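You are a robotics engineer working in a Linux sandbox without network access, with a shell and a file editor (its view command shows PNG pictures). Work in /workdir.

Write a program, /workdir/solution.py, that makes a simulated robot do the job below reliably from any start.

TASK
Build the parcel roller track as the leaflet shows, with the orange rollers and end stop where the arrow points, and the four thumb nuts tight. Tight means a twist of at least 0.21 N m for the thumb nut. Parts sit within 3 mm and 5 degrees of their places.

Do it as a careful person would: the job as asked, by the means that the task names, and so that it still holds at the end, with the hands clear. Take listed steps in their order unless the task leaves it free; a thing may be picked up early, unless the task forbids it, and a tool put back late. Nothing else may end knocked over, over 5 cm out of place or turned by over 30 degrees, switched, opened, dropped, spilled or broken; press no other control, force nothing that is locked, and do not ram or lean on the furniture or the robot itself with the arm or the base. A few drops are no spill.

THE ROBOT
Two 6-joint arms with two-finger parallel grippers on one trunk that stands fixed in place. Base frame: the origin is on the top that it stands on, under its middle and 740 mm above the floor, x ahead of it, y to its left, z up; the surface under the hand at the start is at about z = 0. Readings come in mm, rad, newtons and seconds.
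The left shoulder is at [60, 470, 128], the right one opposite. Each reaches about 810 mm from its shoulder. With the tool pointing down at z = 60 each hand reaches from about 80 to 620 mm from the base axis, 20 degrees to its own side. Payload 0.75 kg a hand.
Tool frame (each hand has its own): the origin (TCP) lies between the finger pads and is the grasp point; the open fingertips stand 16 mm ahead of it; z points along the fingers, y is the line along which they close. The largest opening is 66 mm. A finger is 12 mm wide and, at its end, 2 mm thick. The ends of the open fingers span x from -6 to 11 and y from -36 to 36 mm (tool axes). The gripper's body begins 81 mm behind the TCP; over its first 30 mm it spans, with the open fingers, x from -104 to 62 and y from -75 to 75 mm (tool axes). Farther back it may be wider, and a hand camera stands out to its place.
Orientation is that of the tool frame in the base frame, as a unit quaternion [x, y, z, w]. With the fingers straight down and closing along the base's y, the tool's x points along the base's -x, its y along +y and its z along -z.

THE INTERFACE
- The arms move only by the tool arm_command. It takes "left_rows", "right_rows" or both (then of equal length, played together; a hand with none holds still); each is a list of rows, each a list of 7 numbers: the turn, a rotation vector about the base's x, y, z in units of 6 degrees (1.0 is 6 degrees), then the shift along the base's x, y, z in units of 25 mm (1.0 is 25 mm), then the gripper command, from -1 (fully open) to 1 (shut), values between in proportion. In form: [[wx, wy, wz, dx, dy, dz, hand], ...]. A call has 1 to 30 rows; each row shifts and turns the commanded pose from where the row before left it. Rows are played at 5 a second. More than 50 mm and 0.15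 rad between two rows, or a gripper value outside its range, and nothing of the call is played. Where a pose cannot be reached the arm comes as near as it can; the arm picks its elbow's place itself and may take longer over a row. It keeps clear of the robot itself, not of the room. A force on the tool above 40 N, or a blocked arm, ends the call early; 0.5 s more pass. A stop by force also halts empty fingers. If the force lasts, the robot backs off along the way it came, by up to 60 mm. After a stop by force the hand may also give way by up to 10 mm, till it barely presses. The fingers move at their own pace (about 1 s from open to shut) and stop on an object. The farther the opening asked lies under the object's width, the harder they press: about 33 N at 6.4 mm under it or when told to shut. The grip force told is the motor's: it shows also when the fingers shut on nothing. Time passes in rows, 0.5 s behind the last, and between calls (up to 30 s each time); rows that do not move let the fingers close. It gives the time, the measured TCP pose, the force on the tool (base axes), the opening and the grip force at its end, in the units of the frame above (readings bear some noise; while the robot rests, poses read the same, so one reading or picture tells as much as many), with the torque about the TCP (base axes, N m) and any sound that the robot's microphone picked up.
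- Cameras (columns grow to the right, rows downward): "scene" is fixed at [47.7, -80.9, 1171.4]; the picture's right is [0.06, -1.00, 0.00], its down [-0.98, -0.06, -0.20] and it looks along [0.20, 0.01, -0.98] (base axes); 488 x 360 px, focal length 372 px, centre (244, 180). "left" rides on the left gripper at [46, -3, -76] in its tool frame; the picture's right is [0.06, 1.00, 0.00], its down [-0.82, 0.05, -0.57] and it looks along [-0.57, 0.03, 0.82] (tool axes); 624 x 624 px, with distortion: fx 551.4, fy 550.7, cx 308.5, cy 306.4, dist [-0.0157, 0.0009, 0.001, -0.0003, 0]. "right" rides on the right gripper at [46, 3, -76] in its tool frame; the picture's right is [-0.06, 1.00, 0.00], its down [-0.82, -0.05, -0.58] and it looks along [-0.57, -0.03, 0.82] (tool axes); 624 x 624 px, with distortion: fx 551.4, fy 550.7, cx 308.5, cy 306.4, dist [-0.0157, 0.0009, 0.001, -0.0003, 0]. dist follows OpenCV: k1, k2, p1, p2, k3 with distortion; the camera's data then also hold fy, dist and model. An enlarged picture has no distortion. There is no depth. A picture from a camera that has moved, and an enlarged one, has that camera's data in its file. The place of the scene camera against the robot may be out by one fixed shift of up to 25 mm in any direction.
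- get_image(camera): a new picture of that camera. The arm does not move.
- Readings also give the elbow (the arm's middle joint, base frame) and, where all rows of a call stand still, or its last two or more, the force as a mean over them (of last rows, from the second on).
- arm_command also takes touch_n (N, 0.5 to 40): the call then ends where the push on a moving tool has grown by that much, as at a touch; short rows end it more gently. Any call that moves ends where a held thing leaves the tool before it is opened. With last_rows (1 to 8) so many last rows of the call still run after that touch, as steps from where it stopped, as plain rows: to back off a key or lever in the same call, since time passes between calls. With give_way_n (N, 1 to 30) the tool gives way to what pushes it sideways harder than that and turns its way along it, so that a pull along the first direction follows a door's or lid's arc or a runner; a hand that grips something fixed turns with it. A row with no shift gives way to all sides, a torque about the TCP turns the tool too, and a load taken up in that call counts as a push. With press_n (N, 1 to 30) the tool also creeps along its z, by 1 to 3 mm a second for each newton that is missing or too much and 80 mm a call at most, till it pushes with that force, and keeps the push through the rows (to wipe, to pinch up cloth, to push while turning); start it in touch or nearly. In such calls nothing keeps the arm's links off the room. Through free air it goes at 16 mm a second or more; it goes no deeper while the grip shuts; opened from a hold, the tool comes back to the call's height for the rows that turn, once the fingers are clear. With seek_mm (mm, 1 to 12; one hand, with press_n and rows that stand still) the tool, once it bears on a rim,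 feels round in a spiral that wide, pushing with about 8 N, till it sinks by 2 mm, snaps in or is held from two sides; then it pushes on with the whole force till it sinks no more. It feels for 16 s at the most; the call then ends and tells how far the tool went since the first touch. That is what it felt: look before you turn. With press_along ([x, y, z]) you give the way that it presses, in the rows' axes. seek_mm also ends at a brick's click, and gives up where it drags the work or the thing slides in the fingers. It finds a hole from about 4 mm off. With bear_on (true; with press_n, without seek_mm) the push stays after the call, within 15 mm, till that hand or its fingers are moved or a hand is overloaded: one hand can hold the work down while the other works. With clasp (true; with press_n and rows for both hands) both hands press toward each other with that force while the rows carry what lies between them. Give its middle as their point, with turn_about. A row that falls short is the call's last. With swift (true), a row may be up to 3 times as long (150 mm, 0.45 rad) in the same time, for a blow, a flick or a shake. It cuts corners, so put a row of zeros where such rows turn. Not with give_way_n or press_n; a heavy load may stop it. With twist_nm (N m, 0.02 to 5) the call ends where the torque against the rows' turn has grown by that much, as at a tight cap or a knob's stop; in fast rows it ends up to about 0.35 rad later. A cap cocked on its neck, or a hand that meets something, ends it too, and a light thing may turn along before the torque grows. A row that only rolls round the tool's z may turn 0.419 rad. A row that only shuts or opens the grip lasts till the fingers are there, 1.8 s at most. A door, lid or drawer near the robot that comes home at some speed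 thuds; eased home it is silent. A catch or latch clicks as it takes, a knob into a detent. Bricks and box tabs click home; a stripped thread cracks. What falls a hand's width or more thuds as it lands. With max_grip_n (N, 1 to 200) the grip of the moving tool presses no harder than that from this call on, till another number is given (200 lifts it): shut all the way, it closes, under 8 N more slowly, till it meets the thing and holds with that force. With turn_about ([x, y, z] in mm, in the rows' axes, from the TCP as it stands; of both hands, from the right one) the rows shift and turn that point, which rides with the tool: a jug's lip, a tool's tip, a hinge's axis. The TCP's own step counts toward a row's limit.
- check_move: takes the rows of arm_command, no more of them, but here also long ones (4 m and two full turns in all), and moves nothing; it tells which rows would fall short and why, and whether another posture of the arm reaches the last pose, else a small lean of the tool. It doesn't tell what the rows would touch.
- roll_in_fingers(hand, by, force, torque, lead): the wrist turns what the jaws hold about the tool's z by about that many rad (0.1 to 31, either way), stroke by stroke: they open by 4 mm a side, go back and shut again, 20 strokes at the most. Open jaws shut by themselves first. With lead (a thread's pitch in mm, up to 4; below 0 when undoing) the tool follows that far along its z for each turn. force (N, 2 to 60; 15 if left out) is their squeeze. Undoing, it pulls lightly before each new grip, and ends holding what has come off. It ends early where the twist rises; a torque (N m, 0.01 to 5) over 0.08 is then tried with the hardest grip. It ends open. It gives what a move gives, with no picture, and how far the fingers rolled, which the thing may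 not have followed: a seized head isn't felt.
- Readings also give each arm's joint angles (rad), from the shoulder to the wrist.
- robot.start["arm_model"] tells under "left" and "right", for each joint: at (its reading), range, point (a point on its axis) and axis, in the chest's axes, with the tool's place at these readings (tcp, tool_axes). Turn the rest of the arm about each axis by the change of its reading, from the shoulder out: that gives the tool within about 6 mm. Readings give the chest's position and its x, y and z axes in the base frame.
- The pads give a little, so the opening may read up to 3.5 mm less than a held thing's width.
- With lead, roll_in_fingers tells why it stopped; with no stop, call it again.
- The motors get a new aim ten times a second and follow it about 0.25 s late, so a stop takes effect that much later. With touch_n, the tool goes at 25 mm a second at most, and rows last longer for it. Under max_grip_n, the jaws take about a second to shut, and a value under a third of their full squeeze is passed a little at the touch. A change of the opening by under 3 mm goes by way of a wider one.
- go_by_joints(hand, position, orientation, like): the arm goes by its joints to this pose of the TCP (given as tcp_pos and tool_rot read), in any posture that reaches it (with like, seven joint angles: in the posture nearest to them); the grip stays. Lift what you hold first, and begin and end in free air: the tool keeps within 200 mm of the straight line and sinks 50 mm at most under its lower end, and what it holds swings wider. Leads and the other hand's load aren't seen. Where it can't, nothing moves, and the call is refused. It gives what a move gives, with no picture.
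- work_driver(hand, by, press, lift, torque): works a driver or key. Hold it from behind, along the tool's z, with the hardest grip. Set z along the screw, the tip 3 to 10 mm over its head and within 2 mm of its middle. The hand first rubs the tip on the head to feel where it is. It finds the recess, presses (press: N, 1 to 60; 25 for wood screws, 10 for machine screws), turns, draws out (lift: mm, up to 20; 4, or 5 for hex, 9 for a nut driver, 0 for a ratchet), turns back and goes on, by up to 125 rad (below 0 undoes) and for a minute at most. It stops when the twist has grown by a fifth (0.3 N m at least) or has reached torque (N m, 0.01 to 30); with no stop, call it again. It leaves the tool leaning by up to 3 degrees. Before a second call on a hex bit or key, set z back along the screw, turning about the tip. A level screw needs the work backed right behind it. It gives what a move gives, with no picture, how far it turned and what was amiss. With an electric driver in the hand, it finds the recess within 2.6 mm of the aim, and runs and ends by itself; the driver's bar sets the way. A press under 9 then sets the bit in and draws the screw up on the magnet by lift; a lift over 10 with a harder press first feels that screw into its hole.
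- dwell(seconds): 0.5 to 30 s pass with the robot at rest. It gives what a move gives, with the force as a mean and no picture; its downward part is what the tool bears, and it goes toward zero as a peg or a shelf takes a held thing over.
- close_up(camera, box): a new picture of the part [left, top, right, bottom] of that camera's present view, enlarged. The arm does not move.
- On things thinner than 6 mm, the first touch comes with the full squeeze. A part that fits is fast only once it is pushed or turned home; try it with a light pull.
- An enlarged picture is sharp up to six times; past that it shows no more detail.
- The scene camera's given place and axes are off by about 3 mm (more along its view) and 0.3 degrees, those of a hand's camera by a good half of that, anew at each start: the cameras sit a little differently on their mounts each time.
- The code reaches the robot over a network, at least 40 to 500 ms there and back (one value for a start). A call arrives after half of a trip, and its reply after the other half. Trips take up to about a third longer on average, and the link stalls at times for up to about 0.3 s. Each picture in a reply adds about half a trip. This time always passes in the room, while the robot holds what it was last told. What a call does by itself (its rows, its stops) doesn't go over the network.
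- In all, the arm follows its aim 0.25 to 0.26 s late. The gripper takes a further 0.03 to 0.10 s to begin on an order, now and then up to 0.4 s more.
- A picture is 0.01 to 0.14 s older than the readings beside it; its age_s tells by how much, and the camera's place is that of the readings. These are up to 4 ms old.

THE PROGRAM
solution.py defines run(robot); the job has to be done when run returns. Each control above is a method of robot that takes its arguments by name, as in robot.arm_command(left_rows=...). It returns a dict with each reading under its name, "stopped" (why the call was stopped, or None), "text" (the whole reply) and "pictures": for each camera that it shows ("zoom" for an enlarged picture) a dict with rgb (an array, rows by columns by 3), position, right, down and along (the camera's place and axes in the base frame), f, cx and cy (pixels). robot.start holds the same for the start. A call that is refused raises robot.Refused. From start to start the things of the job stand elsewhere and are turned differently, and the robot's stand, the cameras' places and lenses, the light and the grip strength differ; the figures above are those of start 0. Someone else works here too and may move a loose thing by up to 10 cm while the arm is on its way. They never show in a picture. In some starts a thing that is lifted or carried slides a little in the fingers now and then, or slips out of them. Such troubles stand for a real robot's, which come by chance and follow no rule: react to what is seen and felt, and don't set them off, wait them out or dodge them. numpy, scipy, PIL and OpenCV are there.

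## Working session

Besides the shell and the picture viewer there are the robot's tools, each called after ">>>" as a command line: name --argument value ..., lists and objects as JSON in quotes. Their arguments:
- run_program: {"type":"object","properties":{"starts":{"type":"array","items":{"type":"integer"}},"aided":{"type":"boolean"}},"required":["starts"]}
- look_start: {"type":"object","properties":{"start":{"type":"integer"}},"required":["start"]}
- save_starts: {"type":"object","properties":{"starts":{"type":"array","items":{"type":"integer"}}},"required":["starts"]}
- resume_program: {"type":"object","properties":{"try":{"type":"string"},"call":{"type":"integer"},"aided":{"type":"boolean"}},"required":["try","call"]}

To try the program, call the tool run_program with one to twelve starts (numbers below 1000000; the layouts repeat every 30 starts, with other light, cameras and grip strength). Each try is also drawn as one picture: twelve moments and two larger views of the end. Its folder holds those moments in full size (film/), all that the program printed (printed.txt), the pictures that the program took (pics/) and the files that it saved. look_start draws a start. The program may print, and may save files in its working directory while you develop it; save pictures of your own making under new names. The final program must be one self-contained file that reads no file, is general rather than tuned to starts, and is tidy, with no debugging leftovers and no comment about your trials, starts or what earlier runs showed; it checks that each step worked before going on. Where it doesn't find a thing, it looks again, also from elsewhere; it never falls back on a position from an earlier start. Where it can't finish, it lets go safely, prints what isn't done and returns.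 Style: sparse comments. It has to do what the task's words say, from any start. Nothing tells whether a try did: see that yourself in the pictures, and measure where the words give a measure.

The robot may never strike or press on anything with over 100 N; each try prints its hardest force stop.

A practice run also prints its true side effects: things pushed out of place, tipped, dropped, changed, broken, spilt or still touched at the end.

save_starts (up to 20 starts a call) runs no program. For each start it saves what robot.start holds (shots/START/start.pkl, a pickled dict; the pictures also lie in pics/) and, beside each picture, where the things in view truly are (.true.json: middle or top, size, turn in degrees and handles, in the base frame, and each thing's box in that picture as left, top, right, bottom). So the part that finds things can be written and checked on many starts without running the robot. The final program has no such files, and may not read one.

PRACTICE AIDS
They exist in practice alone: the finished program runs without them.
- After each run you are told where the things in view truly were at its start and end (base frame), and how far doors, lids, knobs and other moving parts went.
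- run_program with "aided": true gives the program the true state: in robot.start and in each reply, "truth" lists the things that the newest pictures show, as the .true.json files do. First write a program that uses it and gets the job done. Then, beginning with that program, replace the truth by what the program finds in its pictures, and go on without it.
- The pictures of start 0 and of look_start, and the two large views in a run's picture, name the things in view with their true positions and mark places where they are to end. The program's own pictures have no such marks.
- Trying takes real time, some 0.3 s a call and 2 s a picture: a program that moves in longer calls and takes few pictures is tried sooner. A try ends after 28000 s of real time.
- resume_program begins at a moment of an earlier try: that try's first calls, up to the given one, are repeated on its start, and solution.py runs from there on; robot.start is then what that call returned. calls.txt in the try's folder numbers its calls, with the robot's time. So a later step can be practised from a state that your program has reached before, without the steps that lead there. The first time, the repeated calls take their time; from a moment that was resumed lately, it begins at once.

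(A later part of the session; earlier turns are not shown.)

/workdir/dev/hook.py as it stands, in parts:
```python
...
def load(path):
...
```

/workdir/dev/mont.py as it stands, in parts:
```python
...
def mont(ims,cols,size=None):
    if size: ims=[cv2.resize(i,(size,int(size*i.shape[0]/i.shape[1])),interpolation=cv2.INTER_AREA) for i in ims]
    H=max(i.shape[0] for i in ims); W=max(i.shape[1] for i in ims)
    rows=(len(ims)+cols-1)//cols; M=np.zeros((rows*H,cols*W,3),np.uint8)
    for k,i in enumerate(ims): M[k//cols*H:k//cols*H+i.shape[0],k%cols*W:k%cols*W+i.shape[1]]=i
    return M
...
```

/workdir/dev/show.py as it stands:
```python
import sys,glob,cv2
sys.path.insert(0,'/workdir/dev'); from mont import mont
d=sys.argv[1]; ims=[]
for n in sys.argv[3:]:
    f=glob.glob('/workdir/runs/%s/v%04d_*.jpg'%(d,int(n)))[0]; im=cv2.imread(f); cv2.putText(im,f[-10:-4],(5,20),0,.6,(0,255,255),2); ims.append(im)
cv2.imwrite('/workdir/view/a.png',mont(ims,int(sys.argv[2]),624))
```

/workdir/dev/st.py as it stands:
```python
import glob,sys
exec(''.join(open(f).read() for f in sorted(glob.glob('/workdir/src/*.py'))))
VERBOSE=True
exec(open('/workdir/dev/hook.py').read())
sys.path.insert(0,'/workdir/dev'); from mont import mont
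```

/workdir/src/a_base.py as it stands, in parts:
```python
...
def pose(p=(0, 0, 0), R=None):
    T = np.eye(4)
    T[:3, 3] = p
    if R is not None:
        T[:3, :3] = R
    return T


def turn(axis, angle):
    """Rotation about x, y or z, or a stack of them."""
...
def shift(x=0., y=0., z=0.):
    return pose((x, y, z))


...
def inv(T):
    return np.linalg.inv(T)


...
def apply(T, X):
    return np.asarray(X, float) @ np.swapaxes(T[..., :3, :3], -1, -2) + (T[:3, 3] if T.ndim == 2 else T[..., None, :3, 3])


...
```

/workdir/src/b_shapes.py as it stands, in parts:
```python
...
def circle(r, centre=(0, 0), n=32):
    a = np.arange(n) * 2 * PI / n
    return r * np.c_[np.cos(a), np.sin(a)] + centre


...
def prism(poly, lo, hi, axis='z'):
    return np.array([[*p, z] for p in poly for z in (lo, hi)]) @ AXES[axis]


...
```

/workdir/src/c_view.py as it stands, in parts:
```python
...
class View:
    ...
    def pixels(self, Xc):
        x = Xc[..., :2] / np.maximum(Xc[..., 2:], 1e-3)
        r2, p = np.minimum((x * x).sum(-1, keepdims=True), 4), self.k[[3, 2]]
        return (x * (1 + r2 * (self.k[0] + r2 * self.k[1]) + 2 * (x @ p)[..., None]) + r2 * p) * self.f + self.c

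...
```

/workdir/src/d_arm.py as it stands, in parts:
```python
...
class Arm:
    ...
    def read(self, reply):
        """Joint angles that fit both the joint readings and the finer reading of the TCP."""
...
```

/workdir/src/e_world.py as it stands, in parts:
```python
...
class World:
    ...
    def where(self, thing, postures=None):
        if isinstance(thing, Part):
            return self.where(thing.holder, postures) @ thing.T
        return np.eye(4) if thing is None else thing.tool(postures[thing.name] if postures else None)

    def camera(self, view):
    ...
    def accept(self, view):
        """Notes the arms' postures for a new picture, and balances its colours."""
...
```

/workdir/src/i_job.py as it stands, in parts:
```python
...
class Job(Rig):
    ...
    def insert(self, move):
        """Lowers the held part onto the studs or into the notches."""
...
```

>>> resume_program --try "020_start0" --call 654 --aided true

```text
start 0: the program ran to its end; ended at 941 s after 92 calls; force stops 0; side effects: track nut0 is still touched; picture: runs/023_start0/film.png
truly, at the start (base frame, mm): track bed middle [218.0, 5.0, 39.0], turned 80.0 degrees; notched rail middle [306.0, 244.0, 15.0], turned 179.0 degrees; guide bar middle [355.0, 298.0, 8.0], turned 4.0 degrees; spacer middle [356.0, 67.0, 6.0], turned -172.0 degrees; notched rail middle [329.0, -208.0, 15.0], turned -7.0 degrees; guide bar middle [381.0, -270.0, 8.0], turned 0.0 degrees; spacer middle [486.0, -307.0, 6.0], turned -76.0 degrees; end stop middle [464.0, 29.0, 12.0], turned 14.0 degrees; steel roller middle [257.0, 400.0, 24.0], turned 0.0 degrees; steel roller middle [257.0, -380.0, 24.0], turned 0.0 degrees; steel roller middle [369.0, 400.0,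 24.0], turned 0.0 degrees; steel roller middle [371.0, -380.0, 24.0], turned 0.0 degrees; steel roller middle [425.0, 400.0, 24.0], turned 0.0 degrees; brake roller middle [315.0, 400.0, 24.0], turned 0.0 degrees; brake roller middle [313.0, -380.0, 24.0], turned 0.0 degrees; thumb nut middle [493.0, 162.0, 8.0], turned -48.0 degrees
truly, at the end (base frame, mm): track bed middle [217.0, 7.0, 39.0], turned 80.0 degrees; notched rail middle [157.0, 18.0, 26.0], turned 80.0 degrees; guide bar middle [157.0, 18.0, 49.0], turned -100.0 degrees; spacer middle [360.0, 89.0, 6.0], turned 23.0 degrees; notched rail middle [275.0, -3.0, 26.0], turned 80.0 degrees; guide bar middle [276.0, -3.0, 49.0], turned 80.0 degrees; end stop middle [241.0, 147.0, 69.0], turned 80.0 degrees; steel roller middle [216.0, 7.0, 33.0], turned 80.0 degrees; steel roller middle [206.0, -64.0, 33.0], turned -100.0 degrees; steel roller middle [222.0, 42.0, 33.0], turned 80.0 degrees; steel roller middle [199.0, -99.0, 33.0], turned -100.0 degrees; steel roller middle [212.0, -28.0, 33.0], turned 80.0 degrees; brake roller middle [236.0, 113.0, 33.0], turned 80.0 degrees; brake roller middle [229.0, 79.0, 33.0], turned -100.0 degrees; thumb nut middle [181.0, 157.0, 84.0], turned 172.0 degrees; thumb nut middle [397.0, 158.0, 8.0], turned -150.0 degrees
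3.2 16. ] mz -0.052
# turn t929.4 nut [-1.95  0.78 77.75] tilt [ 0.95 -1.41] a6 1.06 w 24.8 f [-0.2 -3.5  5.6] mz -0.002
   v735 l sh0.51 bed(219.0 2.9 79.87) nut 74:0.56 slid[  2.84   0.6    0.06   0.34 -14.96  -0.02] sd[0.48 0.36 0.9  1.36 1.28 0.2 ] low:
   v734 r sh0.62 bed(219.0 2.9 79.87) nut 26:0.26 slid[  2.84   0.6    0.06   0.34 -14.96  -0.02] sd[0.48 0.37 0.9  1.36 1.28 0.2 ] low:rai0.00 nut0.26
# seen t929.4 nut [ 0.12 -0.33 76.68] tilt [ 3.1  -3.07] a6 1.06 w 24.8 f [-0.2 -3.5  5.6] mz 0.000
      g738 z101.5 e[-0.22 -0.16 -2.58] r[ 0.52  1.95 -0.63] f[-1.  4. -1.]
# pull t932.2 nut [-0.16  0.87 78.33] tilt [-0.18 -2.01] a6 1.03 w 24.9 f [-0.7  3.6 -1.4] mz 0.026
      g739 z93.5 e[-2.42 -0.85  3.48] r[ 0.01  1.44 -0.75] f[-2.  2. 17.]
# down t933.5 nut [-1.39  2.7  76.4 ] tilt [ 0.24 -1.42] a6 1.02 w 24.9 f [-2.4  1.5 17. ] mz -0.071
# turn t936.3 nut [-0.44  1.38 74.33] tilt [-0.36 -0.69] a6 2.17 w 24.9 f [-0.2 -1.4  4.6] mz 0.036
   v742 l sh0.46 bed(218.9 3.0 79.87) nut 70:0.67 slid[  2.45   0.72  -1.19   0.86 -17.89   0.07] sd[0.42 0.45 0.68 1.89 1.65 0.2 ] low:rai0.03 ora0.08 ora0.15
   v741 r sh0.57 bed(218.9 3.0 79.87) nut 55:0.02 slid[  2.44   0.73  -1.18   0.87 -17.89   0.07] sd[0.43 0.46 0.68 1.89 1.65 0.2 ] low:rai0.00 nut0.02
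# seen t936.3 nut [ 0.16 -0.84 76.05] tilt [-0.35  1.73] a6 2.17 w 24.9 f [-0.2 -1.4  4.6] mz 0.000
      g745 z100.1 e[-3.86  0.67 -4.33] r[ 0.98  1.32 -0.73] f[  2.  -6. -23.]
# pull t939.2 nut [ 0.17  4.44 76.55] tilt [-0.75 -1.47] a6 2.24 w 24.9 f [  1.8  -6.1 -23.2] mz 0.024
      g746 z92.1 e[-3.74  0.58  3.33] r[ 0.73  0.98 -0.91] f[-7. 10. 22.]
# down t940.6 nut [ 0.04  4.18 76.24] tilt [-0.56 -1.09] a6 2.23 w 24.9 f [-6.9 10.3 22.1] mz 0.009
Traceback (most recent call last):
  File "solution.py", line 1778, in run
    EXPERIMENT(JOB)
    ~~~~~~~~~~^^^^^
  File "solution.py", line 1816, in EXPERIMENT
    job.build()
    ~~~~~~~~~^^
  File "solution.py", line 1691, in build
    self.step(kind, self.open_goals(kind))
    ~~~~~~~~~^^^^^^^^^^^^^^^^^^^^^^^^^^^^^
  File "solution.py", line 1727, in g
    r = f(s, *a, **k)
  File "solution.py", line 1681, in step
    self.place(self.move)
    ~~~~~~~~~~^^^^^^^^^^^
  File "solution.py", line 1622, in place
    self.insert(move)
    ~~~~~~~~~~~^^^^^^
  File "solution.py", line 1596, in insert
    return self.screw(move)
           ~~~~~~~~~~^^^^^^
  File "solution.py", line 1812, in screw
    raise SystemExit
SystemExit

END call 746 t 940.6 cpu 17.530655081
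```

```bash
cd /workdir; grep -E "^(#|  pick|   v|Try|   \[|\S*Error)" runs/023_start0/printed.txt | cut -c1-170;  python3 -c "
import cv2,numpy as np
im=[cv2.imread('runs/023_start0/n_%d.jpg'%i) for i in range(6)]
cv2.imwrite('view/a.png',cv2.resize(np.vstack([np.hstack(im[i:i+2]) for i in (0,2,4)]),None,fx=.7,fy=.7))"
```

```text
  pick nut left at [494. 159.] cost 3.6 tilt 0 -> [142.  60.  68.]
   v657 l sh0.41 bed(218.8 3.0 79.87) nut 67:0.60 low:
   v666 l sh0.45 bed(218.8 3.0 79.87) nut 82:0.62 slid[-0.29  0.75 -0.9   0.3  -0.   -0.01] sd[0.74 0.54 0.64 1.28 1.24 0.22] low:
   v672 l sh0.53 bed(218.9 3.0 79.87) nut 83:0.69 slid[-0.48  0.64 -0.77  0.24 -0.26 -0.01] sd[0.48 0.31 0.57 1.25 1.2  0.25] low:ora0.01
   v671 r sh0.58 bed(219.0 3.0 79.89) nut 55:0.04 slid[-0.46  0.62 -0.77  0.24 -0.25 -0.01] sd[0.46 0.32 0.57 1.25 1.2  0.24] low:nut0.04
   v676 l sh0.35 bed(219.0 3.0 79.90) nut 70:0.51 slid[ 1.55  0.36 -2.78 -0.71 -3.31 -0.03] sd[0.77 0.37 0.98 1.59 1.41 0.23] low:sto0.22 ora0.03
   v675 r sh0.57 bed(219.0 3.0 79.91) nut 55:0.03 slid[-0.23  0.41 -0.68 -0.61 -2.05 -0.04] sd[0.57 0.42 0.67 1.59 1.34 0.23] low:nut0.03
   v684 l sh0.45 bed(219.0 2.9 79.91) nut 72:0.64 slid[ 0.7   0.4  -1.95 -0.98 -2.19 -0.05] sd[0.62 0.34 0.75 1.45 1.28 0.23] low:sto0.46 ora0.04
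   v683 r sh0.66 bed(219.0 2.9 79.92) nut 57:0.48 slid[ 0.54  0.46 -1.77 -0.69 -1.87 -0.04] sd[0.4  0.29 0.26 1.06 0.95 0.23] low:nut0.48
   v687 l sh0.45 bed(219.0 3.0 79.92) nut 66:0.52 slid[ 1.64  0.21 -2.74 -1.9  -4.1  -0.13] sd[0.73 0.37 0.92 1.48 1.27 0.22] low:sto0.24 ora0.32
   v686 r sh0.58 bed(219.0 2.9 79.92) nut 57:0.08 slid[ 0.24  0.29 -1.2  -1.4  -2.89 -0.13] sd[0.56 0.39 0.66 1.56 1.38 0.22] low:nut0.08
# hover (0, 0) t893.5 nut [-0.05  0.03 81.47] tilt [-0.14 -0.09] a6 -2.32 w 26.6 f [-1.   0.  -2.7] mz 0.002
# down t895.0 nut [-1.08  0.07 74.4 ] tilt [0.36 0.05] a6 -2.32 w 25.1 f [ 0.2 -1.1  8.3] mz 0.027
   v695 l sh0.31 bed(219.0 2.9 79.92) nut 68:0.00 slid[ 5.07  2.91 -3.85 -0.65 -1.02 -0.07] sd[2.4  1.91 1.52 1.74 1.61 0.22] low:bed0.50 sto0.37 ora0.26 nut0.00
   v694 r sh0.57 bed(219.0 2.9 79.91) nut 71:0.13 slid[ 2.04  0.51 -0.67  0.06 -8.63 -0.06] sd[0.52 0.4  0.67 1.57 1.3  0.22] low:rai0.03 nut0.13
# seen t895.0 nut [-3.2  -3.7  77.23] tilt [-9.31  2.1 ] a6 -2.32 w 25.1 f [ 0.2 -1.1  8.3] mz 0.000
# pull t899.2 nut [ 0.05 -0.29 82.58] tilt [-0.25  0.32] a6 -2.18 w 25.1 f [ 0.5 -3.9 -0.7] mz -0.019
# hover (1.2, 0) t900.7 nut [ 1.5  -0.09 81.52] tilt [-0.07 -0.03] a6 -2.17 w 25.1 f [-0.6  2.5 -2. ] mz 0.001
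# down t902.5 nut [ 1.45  0.42 75.03] tilt [0.15 0.02] a6 -2.15 w 24.9 f [-1.6  4.  11.4] mz -0.026
   v701 l sh0.49 bed(219.0 2.9 79.91) nut 73:0.60 slid[  2.43   0.44  -0.87  -0.2  -11.    -0.09] sd[0.49 0.35 0.75 1.4  1.46 0.22] low:bed0.43 ora0.26
   v700 r sh0.65 bed(219.0 2.9 79.90) nut 64:0.47 slid[  2.56   0.49  -0.95   0.26 -11.25  -0.04] sd[0.39 0.3  0.27 1.09 0.95 0.21] low:rai0.00 nut0.47
# seen t902.5 nut [ 0.83 -0.4  75.75] tilt [-0.74 -0.33] a6 -2.15 w 24.9 f [-1.6  4.  11.4] mz 0.000
# pull t904.5 nut [ 2.4  -0.41 82.02] tilt [0.02 0.02] a6 -2.15 w 24.9 f [ 2.1 -4.  -1.1] mz 0.011
# hover (0, -1.9) t907.0 nut [ 0.45 -1.9  80.21] tilt [ 0.01 -0.14] a6 -2.15 w 24.9 f [ 1.1 -0.7 -0.3] mz -0.009
# down t908.6 nut [-1.17 -2.24 77.53] tilt [0.5 0.2] a6 -2.14 w 24.9 f [-1.3  3.8 12.3] mz -0.006
   v708 l sh0.56 bed(219.0 2.9 79.90) nut 74:0.75 slid[  2.49   0.68  -0.62   0.61 -11.95  -0.01] sd[0.36 0.3  0.55 1.19 1.13 0.21] low:ora0.31
   v707 r sh0.59 bed(219.0 2.9 79.90) nut 67:0.14 slid[  2.49   0.67  -0.62   0.61 -11.96  -0.01] sd[0.36 0.3  0.56 1.19 1.13 0.21] low:rai0.00 nut0.14
# seen t908.6 nut [-0.19 -3.47 77.2 ] tilt [-1.39  1.22] a6 -2.14 w 24.9 f [-1.3  3.8 12.3] mz 0.000
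# pull t910.5 nut [-0.06 -0.6  80.7 ] tilt [-0.28 -0.04] a6 -2.11 w 24.9 f [ 2.3 -3.5 -0.9] mz 0.017
# hover (-2.7, 0) t912.2 nut [-2.36 -0.23 80.72] tilt [-0.19 -0.  ] a6 -2.11 w 24.9 f [-0.6  0.2 -3.6] mz 0.003
# down t913.8 nut [-3.97 -0.64 76.65] tilt [0.21 0.07] a6 -2.11 w 24.9 f [-0.6  2.  10.5] mz 0.026
   v716 l sh0.53 bed(219.0 2.9 79.89) nut 74:0.66 slid[  3.26   0.29  -0.75  -0.03 -13.95  -0.07] sd[0.42 0.32 0.65 1.24 1.13 0.21] low:ora0.38
   v715 r sh0.68 bed(219.0 2.9 79.89) nut 68:0.67 slid[  3.24   0.37  -0.52   0.4  -14.45  -0.01] sd[0.37 0.29 0.26 0.97 0.79 0.21] low:rai0.00
# seen t913.8 nut [-4.96 -2.   77.75] tilt [-0.17  0.04] a6 -2.10 w 24.9 f [-0.6  2.  10.5] mz 0.000
# turn t917.2 nut [-7.31  1.17 77.57] tilt [ 1.88 -0.24] a6 -0.92 w 24.8 f [-3.8  3.5  6.5] mz -0.091
   v721 l sh0.74 bed(218.9 2.9 79.87) nut 73:0.56 slid[  3.08   0.63  -0.39   0.43 -14.42  -0.01] sd[0.38 0.33 0.76 1.17 1.07 0.2 ] low:bar0.00
   v720 r sh0.61 bed(218.9 2.9 79.87) nut 16:0.17 slid[  3.08   0.63  -0.39   0.43 -14.42  -0.01] sd[0.38 0.34 0.77 1.17 1.07 0.2 ] low:rai0.00
# seen t917.2 nut [-7.15  0.91 77.7 ] tilt [ 1.8  -0.26] a6 -0.91 w 24.8 f [-3.8  3.5  6.5] mz 0.000
# pull t919.0 nut [-3.92  0.12 78.84] tilt [ 0.86 -0.1 ] a6 -0.91 w 24.8 f [-0.4  0.3 -3.1] mz 0.018
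# down t920.4 nut [-4.88 -0.65 77.55] tilt [1.53 0.05] a6 -0.91 w 24.8 f [ 0.6  0.3 15.9] mz -0.072
# turn t923.2 nut [-6.04  2.21 77.75] tilt [ 1.88 -1.12] a6 0.07 w 24.8 f [-2.5  2.9  9.1] mz -0.061
   v728 l sh0.54 bed(218.9 2.9 79.87) nut 73:0.63 slid[  2.93   0.63  -0.23   0.29 -14.71  -0.03] sd[0.37 0.31 0.73 1.23 1.16 0.2 ] low:bar0.43 ora0.17
   v727 r sh0.50 bed(218.9 2.9 79.87)  low:rai0.00
# seen t923.2 nut [-5.07  2.24 78.28] tilt [ 2.03 -1.01] a6 0.07 w 24.8 f [-2.5  2.9  9.1] mz 0.000
# pull t925.0 nut [-3.54  0.02 79.84] tilt [ 1.24 -1.11] a6 0.08 w 24.8 f [-1.2  4.1 -1.5] mz -0.021
# down t926.6 nut [-5.12  1.21 77.93] tilt [ 1.93 -1.06] a6 0.08 w 24.8 f [-0.6 -3.2 16. ] mz -0.052
# turn t929.4 nut [-1.95  0.78 77.75] tilt [ 0.95 -1.41] a6 1.06 w 24.8 f [-0.2 -3.5  5.6] mz -0.002
   v735 l sh0.51 bed(219.0 2.9 79.87) nut 74:0.56 slid[  2.84   0.6    0.06   0.34 -14.96  -0.02] sd[0.48 0.36 0.9  1.36 1.28 0.2 ] low:
   v734 r sh0.62 bed(219.0 2.9 79.87) nut 26:0.26 slid[  2.84   0.6    0.06   0.34 -14.96  -0.02] sd[0.48 0.37 0.9  1.36 1.28 0.2 ] low:rai0.00 nut0.26
# seen t929.4 nut [ 0.12 -0.33 76.68] tilt [ 3.1  -3.07] a6 1.06 w 24.8 f [-0.2 -3.5  5.6] mz 0.000
# pull t932.2 nut [-0.16  0.87 78.33] tilt [-0.18 -2.01] a6 1.03 w 24.9 f [-0.7  3.6 -1.4] mz 0.026
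# down t933.5 nut [-1.39  2.7  76.4 ] tilt [ 0.24 -1.42] a6 1.02 w 24.9 f [-2.4  1.5 17. ] mz -0.071
# turn t936.3 nut [-0.44  1.38 74.33] tilt [-0.36 -0.69] a6 2.17 w 24.9 f [-0.2 -1.4  4.6] mz 0.036
   v742 l sh0.46 bed(218.9 3.0 79.87) nut 70:0.67 slid[  2.45   0.72  -1.19   0.86 -17.89   0.07] sd[0.42 0.45 0.68 1.89 1.65 0.2 ] low:rai0.03 ora0.08 ora0.15
   v741 r sh0.57 bed(218.9 3.0 79.87) nut 55:0.02 slid[  2.44   0.73  -1.18   0.87 -17.89   0.07] sd[0.43 0.46 0.68 1.89 1.65 0.2 ] low:rai0.00 nut0.02
# seen t936.3 nut [ 0.16 -0.84 76.05] tilt [-0.35  1.73] a6 2.17 w 24.9 f [-0.2 -1.4  4.6] mz 0.000
# pull t939.2 nut [ 0.17  4.44 76.55] tilt [-0.75 -1.47] a6 2.24 w 24.9 f [  1.8  -6.1 -23.2] mz 0.024
# down t940.6 nut [ 0.04  4.18 76.24] tilt [-0.56 -1.09] a6 2.23 w 24.9 f [-6.9 10.3 22.1] mz 0.009
```

```bash
cd /workdir; python3 dev/show.py 023_start0 4 666 672 671 676 684 683 695 694
```

```text
(no output)
```

View /workdir/view/a.png

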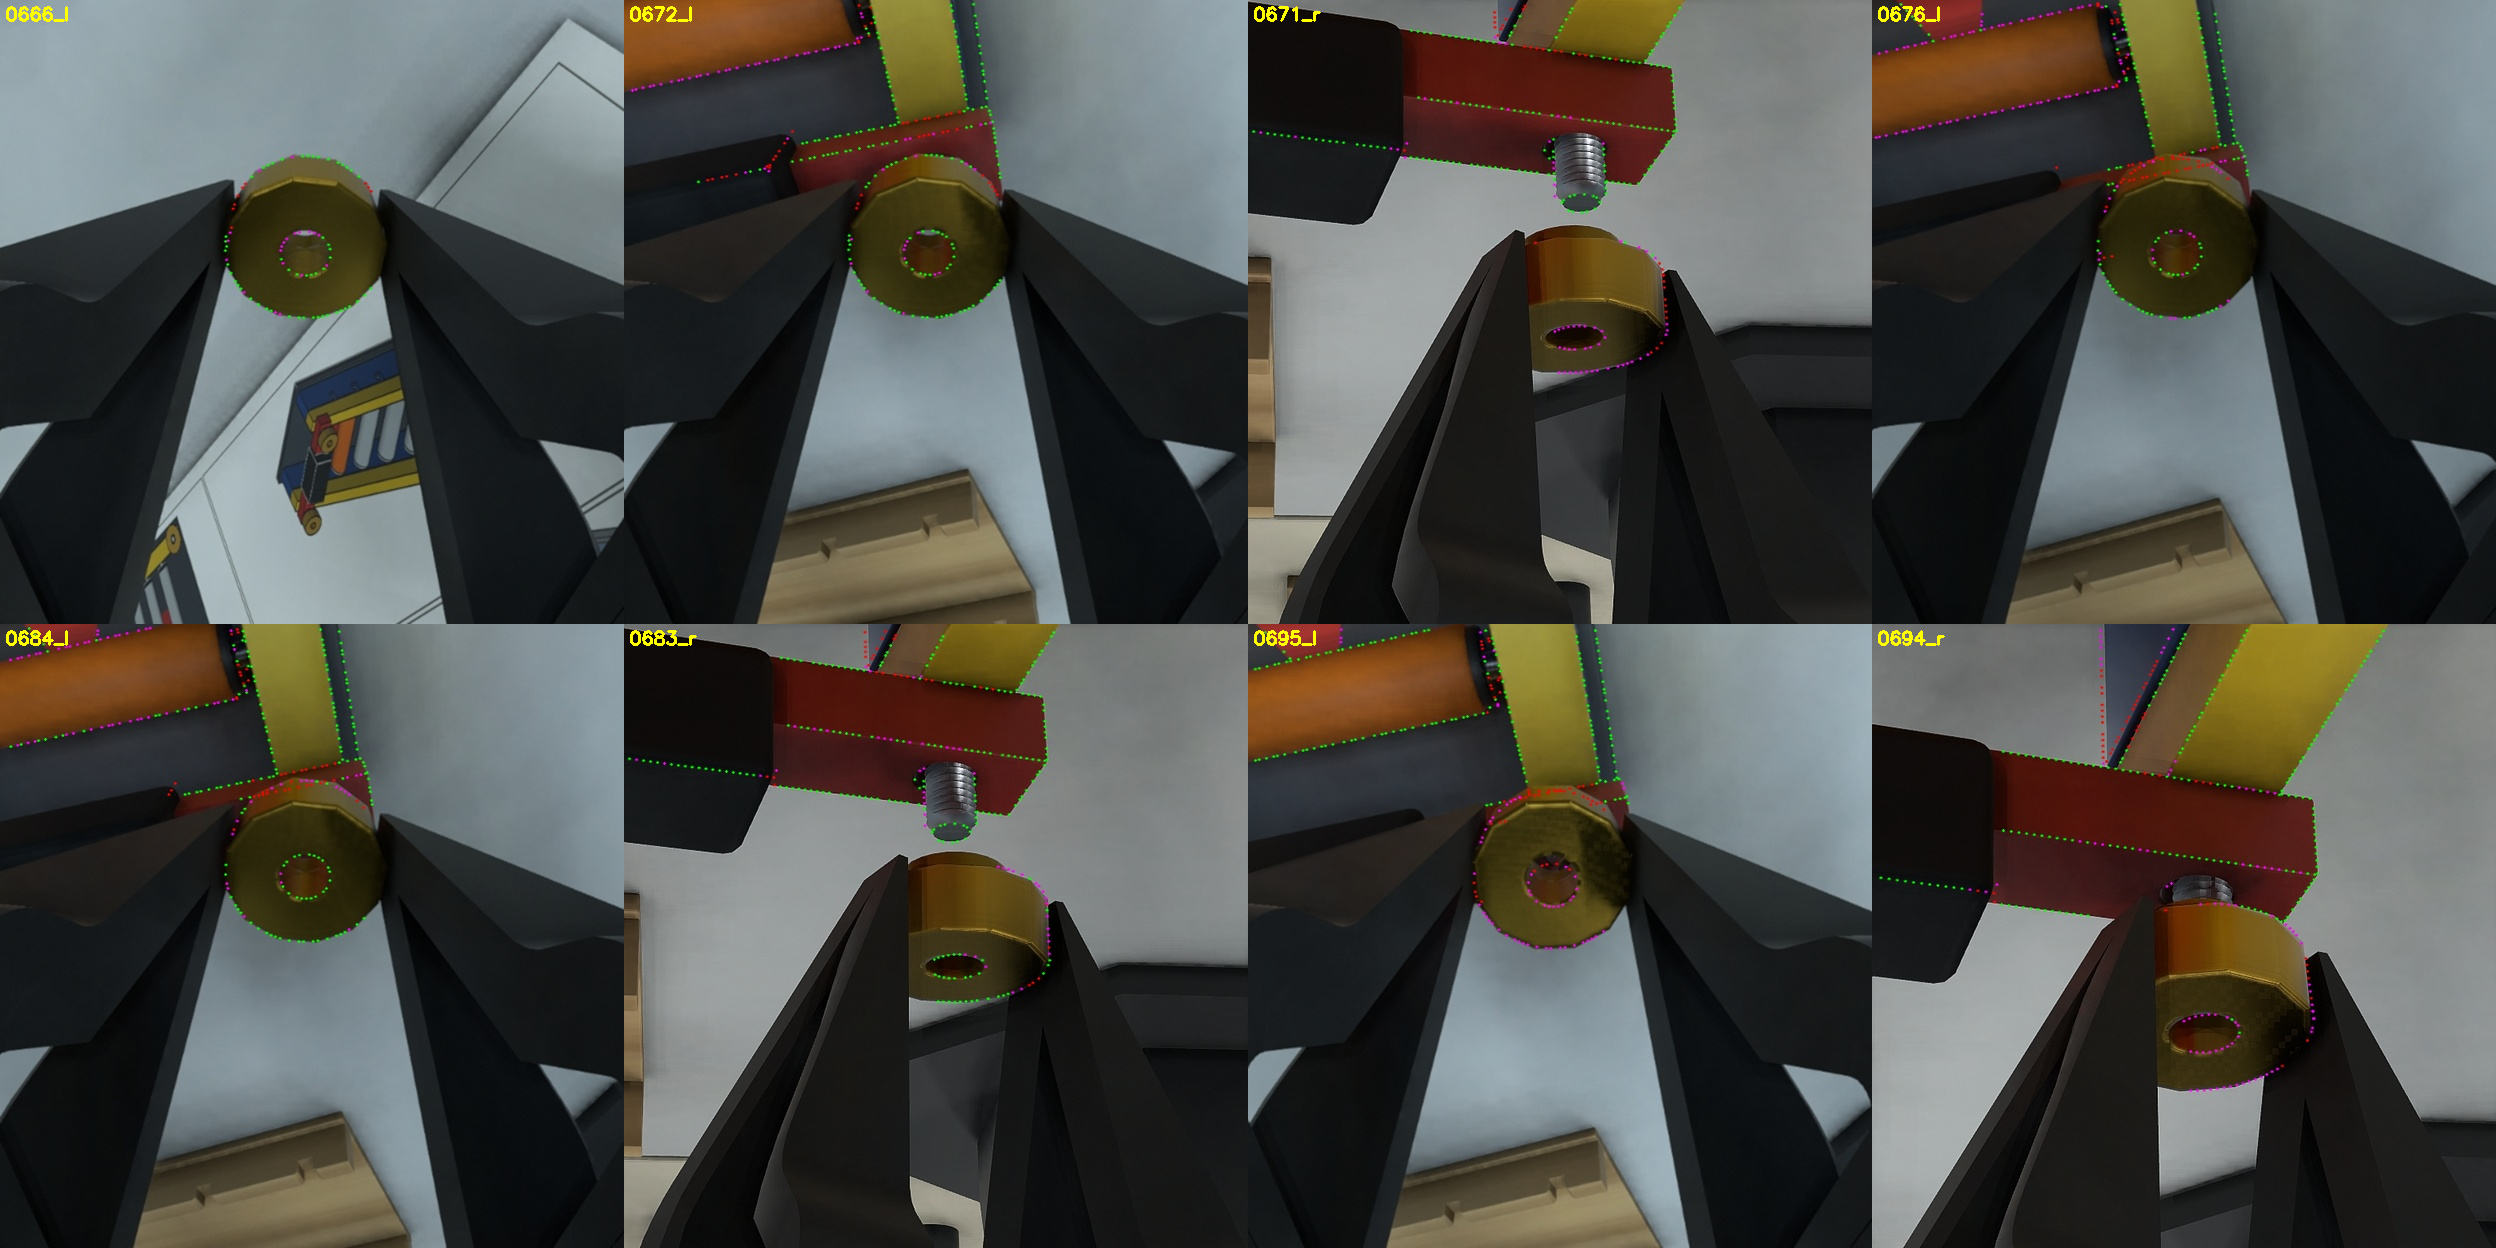

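```bash
cd /workdir; ls runs/022_start0/pics | tail -32 | tr '\n' ' '; cat runs/022_start0/pics/$(ls runs/022_start0/pics | grep json | grep -v true | tail -2 | head -1) | head -c 600; cat dev/mont.py
```

```text
712_left.json 712_left.png 722_left.json 722_left.png 729_zoom.json 729_zoom.png 730_left.json 730_left.png 733_zoom.json 733_zoom.png 734_left.json 734_left.png 736_zoom.json 736_zoom.png 737_left.json 737_left.png 739_zoom.json 739_zoom.png 740_left.json 740_left.png 743_zoom.json 743_zoom.png 744_left.json 744_left.png 747_zoom.json 747_zoom.png 748_left.json 748_left.png 751_zoom.json 751_zoom.png 752_left.json 752_left.png {"position": [122.3, -176.5, 251.2], "right": [-0.9548, 0.2759, 0.1101], "down": [0.2033, 0.337, 0.9193], "along": [0.2166, 0.9002, -0.3779], "f": 2200.5, "cx": 261.8, "cy": 473.8, "age_s": 0.02}import sys,pickle,cv2,numpy as np
def mont(ims,cols,size=None):
    if size: ims=[cv2.resize(i,(size,int(size*i.shape[0]/i.shape[1])),interpolation=cv2.INTER_AREA) for i in ims]
    H=max(i.shape[0] for i in ims); W=max(i.shape[1] for i in ims)
    rows=(len(ims)+cols-1)//cols; M=np.zeros((rows*H,cols*W,3),np.uint8)
    for k,i in enumerate(ims): M[k//cols*H:k//cols*H+i.shape[0],k%cols*W:k%cols*W+i.shape[1]]=i
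    return M
if __name__=='__main__':
    L=pickle.load(open(sys.argv[1]+'/log.pkl','rb'))['log']
    idx=eval(sys.argv[2]); ims=[]
    for k in idx:
        im=L[k]['pic']['rgb'][:,:,::-1].copy(); cv2.putText(im,f"{k} {L[k]['tag']}",(5,20),0,0.6,(0,0,255),2); ims.append(im)
    cv2.imwrite('view/'+(sys.argv[5] if len(sys.argv)>5 else 'a')+'.png',mont(ims,int(sys.argv[3]),int(sys.argv[4]) if len(sys.argv)>4 and int(sys.argv[4]) else None))
def plot(panels,W=1500,H=170,path='/workdir/view/a.png'):
    out=[]
    for series in panels:
        im=np.full((H,W,3),255,np.uint8)
        for k,(y,col) in enumerate(zip(series,[(200,0,0),(0,0,220),(0,150,0)])):
            y=np.asarray(y,float); lo,hi=y.min(),y.max()
            P=np.c_[np.linspace(60,W-5,len(y)),H-8-(y-lo)/(hi-lo+1e-9)*(H-16)].astype(np.int32)
            cv2.polylines(im,[P],False,col,1,cv2.LINE_AA)
            for p in P: cv2.circle(im,tuple(map(int,p)),2,col,-1)
            cv2.putText(im,'%.2f'%hi,(0,14+14*k),0,.42,col); cv2.putText(im,'%.2f'%lo,(0,H-34+14*k),0,.42,col)
        im[-1]=0; out.append(im)
    cv2.imwrite(path,np.vstack(out))
```

```bash
cd /workdir; ls runs/023_start0/pics | grep png | tr '\n' ' ' | tail -c 700; python3 -c "
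import cv2,numpy as np,glob
f=['runs/022_start0/pics/%s.png'%n for n in ('729_zoom','733_zoom','736_zoom','734_left','751_zoom','752_left')]
import sys; sys.path.insert(0,'dev'); from mont import mont
ims=[cv2.convertScaleAbs(cv2.imread(x),alpha=1.6) for x in f]; print([i.shape for i in ims])
cv2.imwrite('view/a.png',mont(ims,3))"
```

```text
710_right.png 713_left.png 722_left.png 727_zoom.png 728_left.png 731_zoom.png 732_left.png 739_zoom.png 740_left.png 742_zoom.png 743_left.png 751_zoom.png 752_left.png 757_zoom.png 758_left.png 764_zoom.png 765_left.png 766_zoom.png 767_zoom.png 772_zoom.png 773_left.png 774_zoom.png 775_zoom.png 777_zoom.png 778_left.png 779_zoom.png 780_zoom.png 784_zoom.png 785_left.png 786_zoom.png 787_left.png 791_zoom.png 792_left.png 793_zoom.png 794_left.png 798_zoom.png 799_left.png 800_zoom.png 801_left.png [(624, 624, 3), (624, 624, 3), (624, 624, 3), (624, 624, 3), (624, 624, 3), (624, 624, 3)]
```

View /workdir/view/a.png

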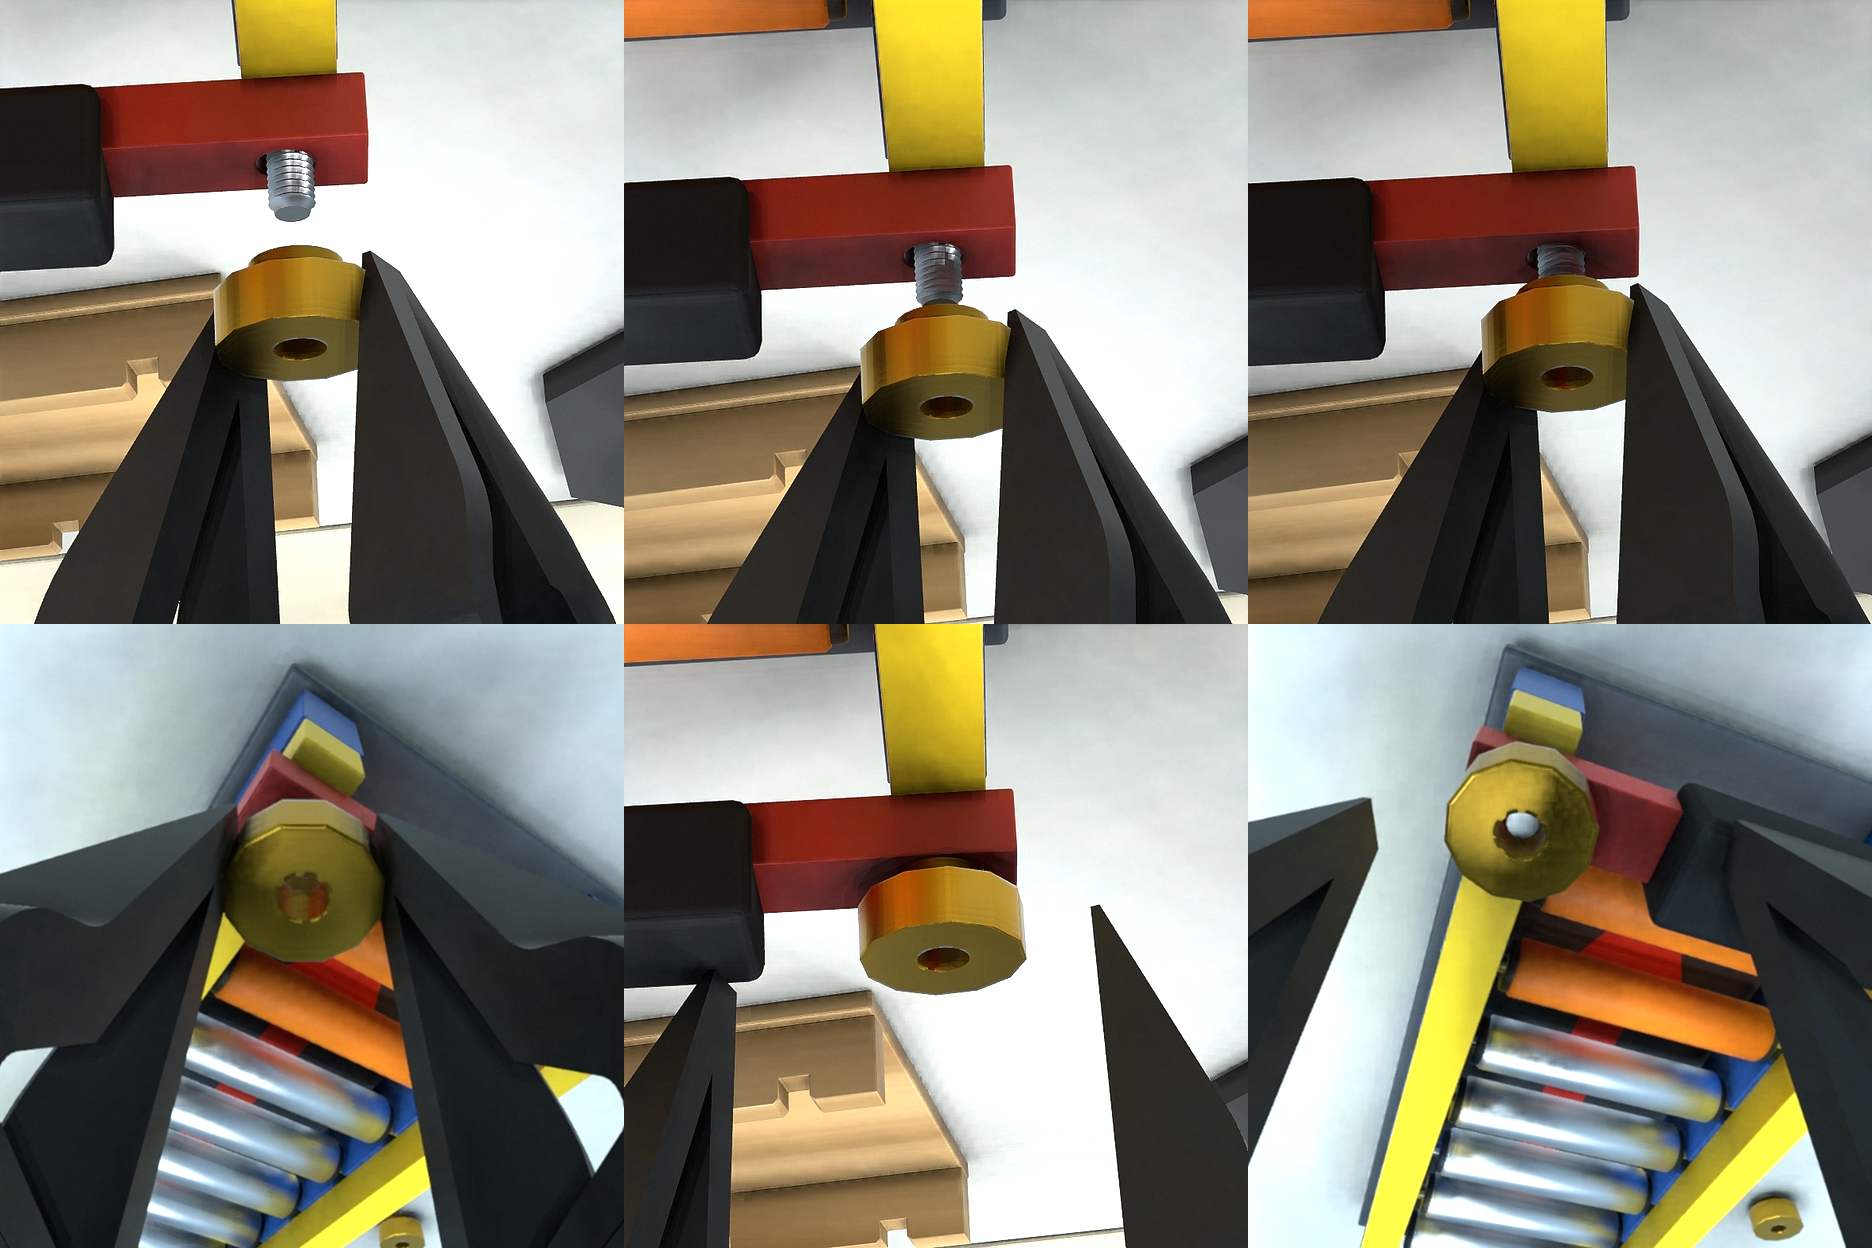

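```bash
cd /workdir; cat > dev/t9.py <<'E'
exec(open('/workdir/dev/st.py').read())
import json
from scipy.optimize import least_squares
def pic(run,name,cam):
    d=json.load(open('runs/%s/pics/%s.json'%(run,name))); d['rgb']=cv2.imread('runs/%s/pics/%s.png'%(run,name))[:,:,::-1]; return View(cam,d)
J,n=load('runs/022_start0/state_0677_screw.pkl'); W=J.world; nut=J.move.part
out=[]
for name,z in (('751_zoom',68),('729_zoom',None),('733_zoom',81),('736_zoom',76.3)):
    v=W.accept(pic('022_start0',name,'right')); Tc=W.camera(v)[0]
    T0=W.where(W.bed)@shift(142,60,z or 87)
    c=v.rgb.astype(float); brass=((c[...,1]>1.45*c[...,2]+3)&(c[...,0]<1.9*c[...,1]+60*(c[...,2]<.3*c[...,1]))&(c[...,1]>.42*c[...,0])).astype(np.uint8)
    u0=v.pixels(apply(inv(Tc)@T0,[0,0,8])); yy,xx=np.mgrid[:624,:624]; brass[np.hypot(xx-u0[0],yy-u0[1])>100]=0
    brass=cv2.morphologyEx(brass,cv2.MORPH_OPEN,np.ones((3,3))); cs=max(cv2.findContours(brass,cv2.RETR_EXTERNAL,cv2.CHAIN_APPROX_NONE)[0],key=len)[:,0].astype(float)
    dark=cv2.dilate(((c.max(2)<45)&(brass==0)&(np.ptp(c,axis=2)<10)).astype(np.uint8),np.ones((7,7))); cs=cs[dark[cs[:,1].astype(int),cs[:,0].astype(int)]==0]
    def hulls(x):
        M=inv(Tc)@T0@pose(T0[:3,:3].T@(Tc[:3,0]*x[0]+Tc[:3,1]*x[1]))@turn('z',x[2])
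        return [v.pixels(apply(M,P)) for P in (prism(circle(x[3],n=12),x[4],15),prism(circle(x[5],n=48),0,8))],M
    def res(x):
        d=[(cs@(E:=ConvexHull(h).equations)[:,:2].T+E[:,2]).max(1) for h in hulls(x)[0]]
        return np.r_[np.minimum(*d)+.5,.3*(x[4]-4.5),.3*(x[5]-8.5)]
    r=min((least_squares(res,[0,0,y,14,4.5,8.5],loss='soft_l1',f_scale=.5) for y in (0,.17,.35)),key=lambda r:r.cost); print(name,r.x,r.cost/len(cs))
    im=cv2.resize(cv2.convertScaleAbs(v.rgb[:,:,::-1].copy(),alpha=1.6),None,fx=3,fy=3,interpolation=cv2.INTER_CUBIC); H,M=hulls(r.x)
    for h in H+[v.pixels(apply(M,np.c_[circle(4.3),np.full(32,15)]))]:
        for p in h: cv2.circle(im,tuple(np.round((p*3+1)*16).astype(int)),24,(255,0,255),-1,cv2.LINE_AA,4)
    a,b=(u0*3).astype(int); out.append(im[b-330:b+270,a-300:a+300])
cv2.imwrite('view/a.png',mont(out,2))
E
python3 dev/t9.py
```

```text
751_zoom [ 0.69  0.27 -0.17 13.18  4.78  6.7 ] 1.174835910316944
729_zoom [ 0.27  0.25 -0.2  13.22  4.83  7.55] 0.07358867526688997
733_zoom [ 0.42  0.03  0.32 13.26  4.88  7.45] 0.11012513321935545
736_zoom [ 0.93 -0.84 -0.02 13.9   5.12  6.51] 0.5226872393465589
```

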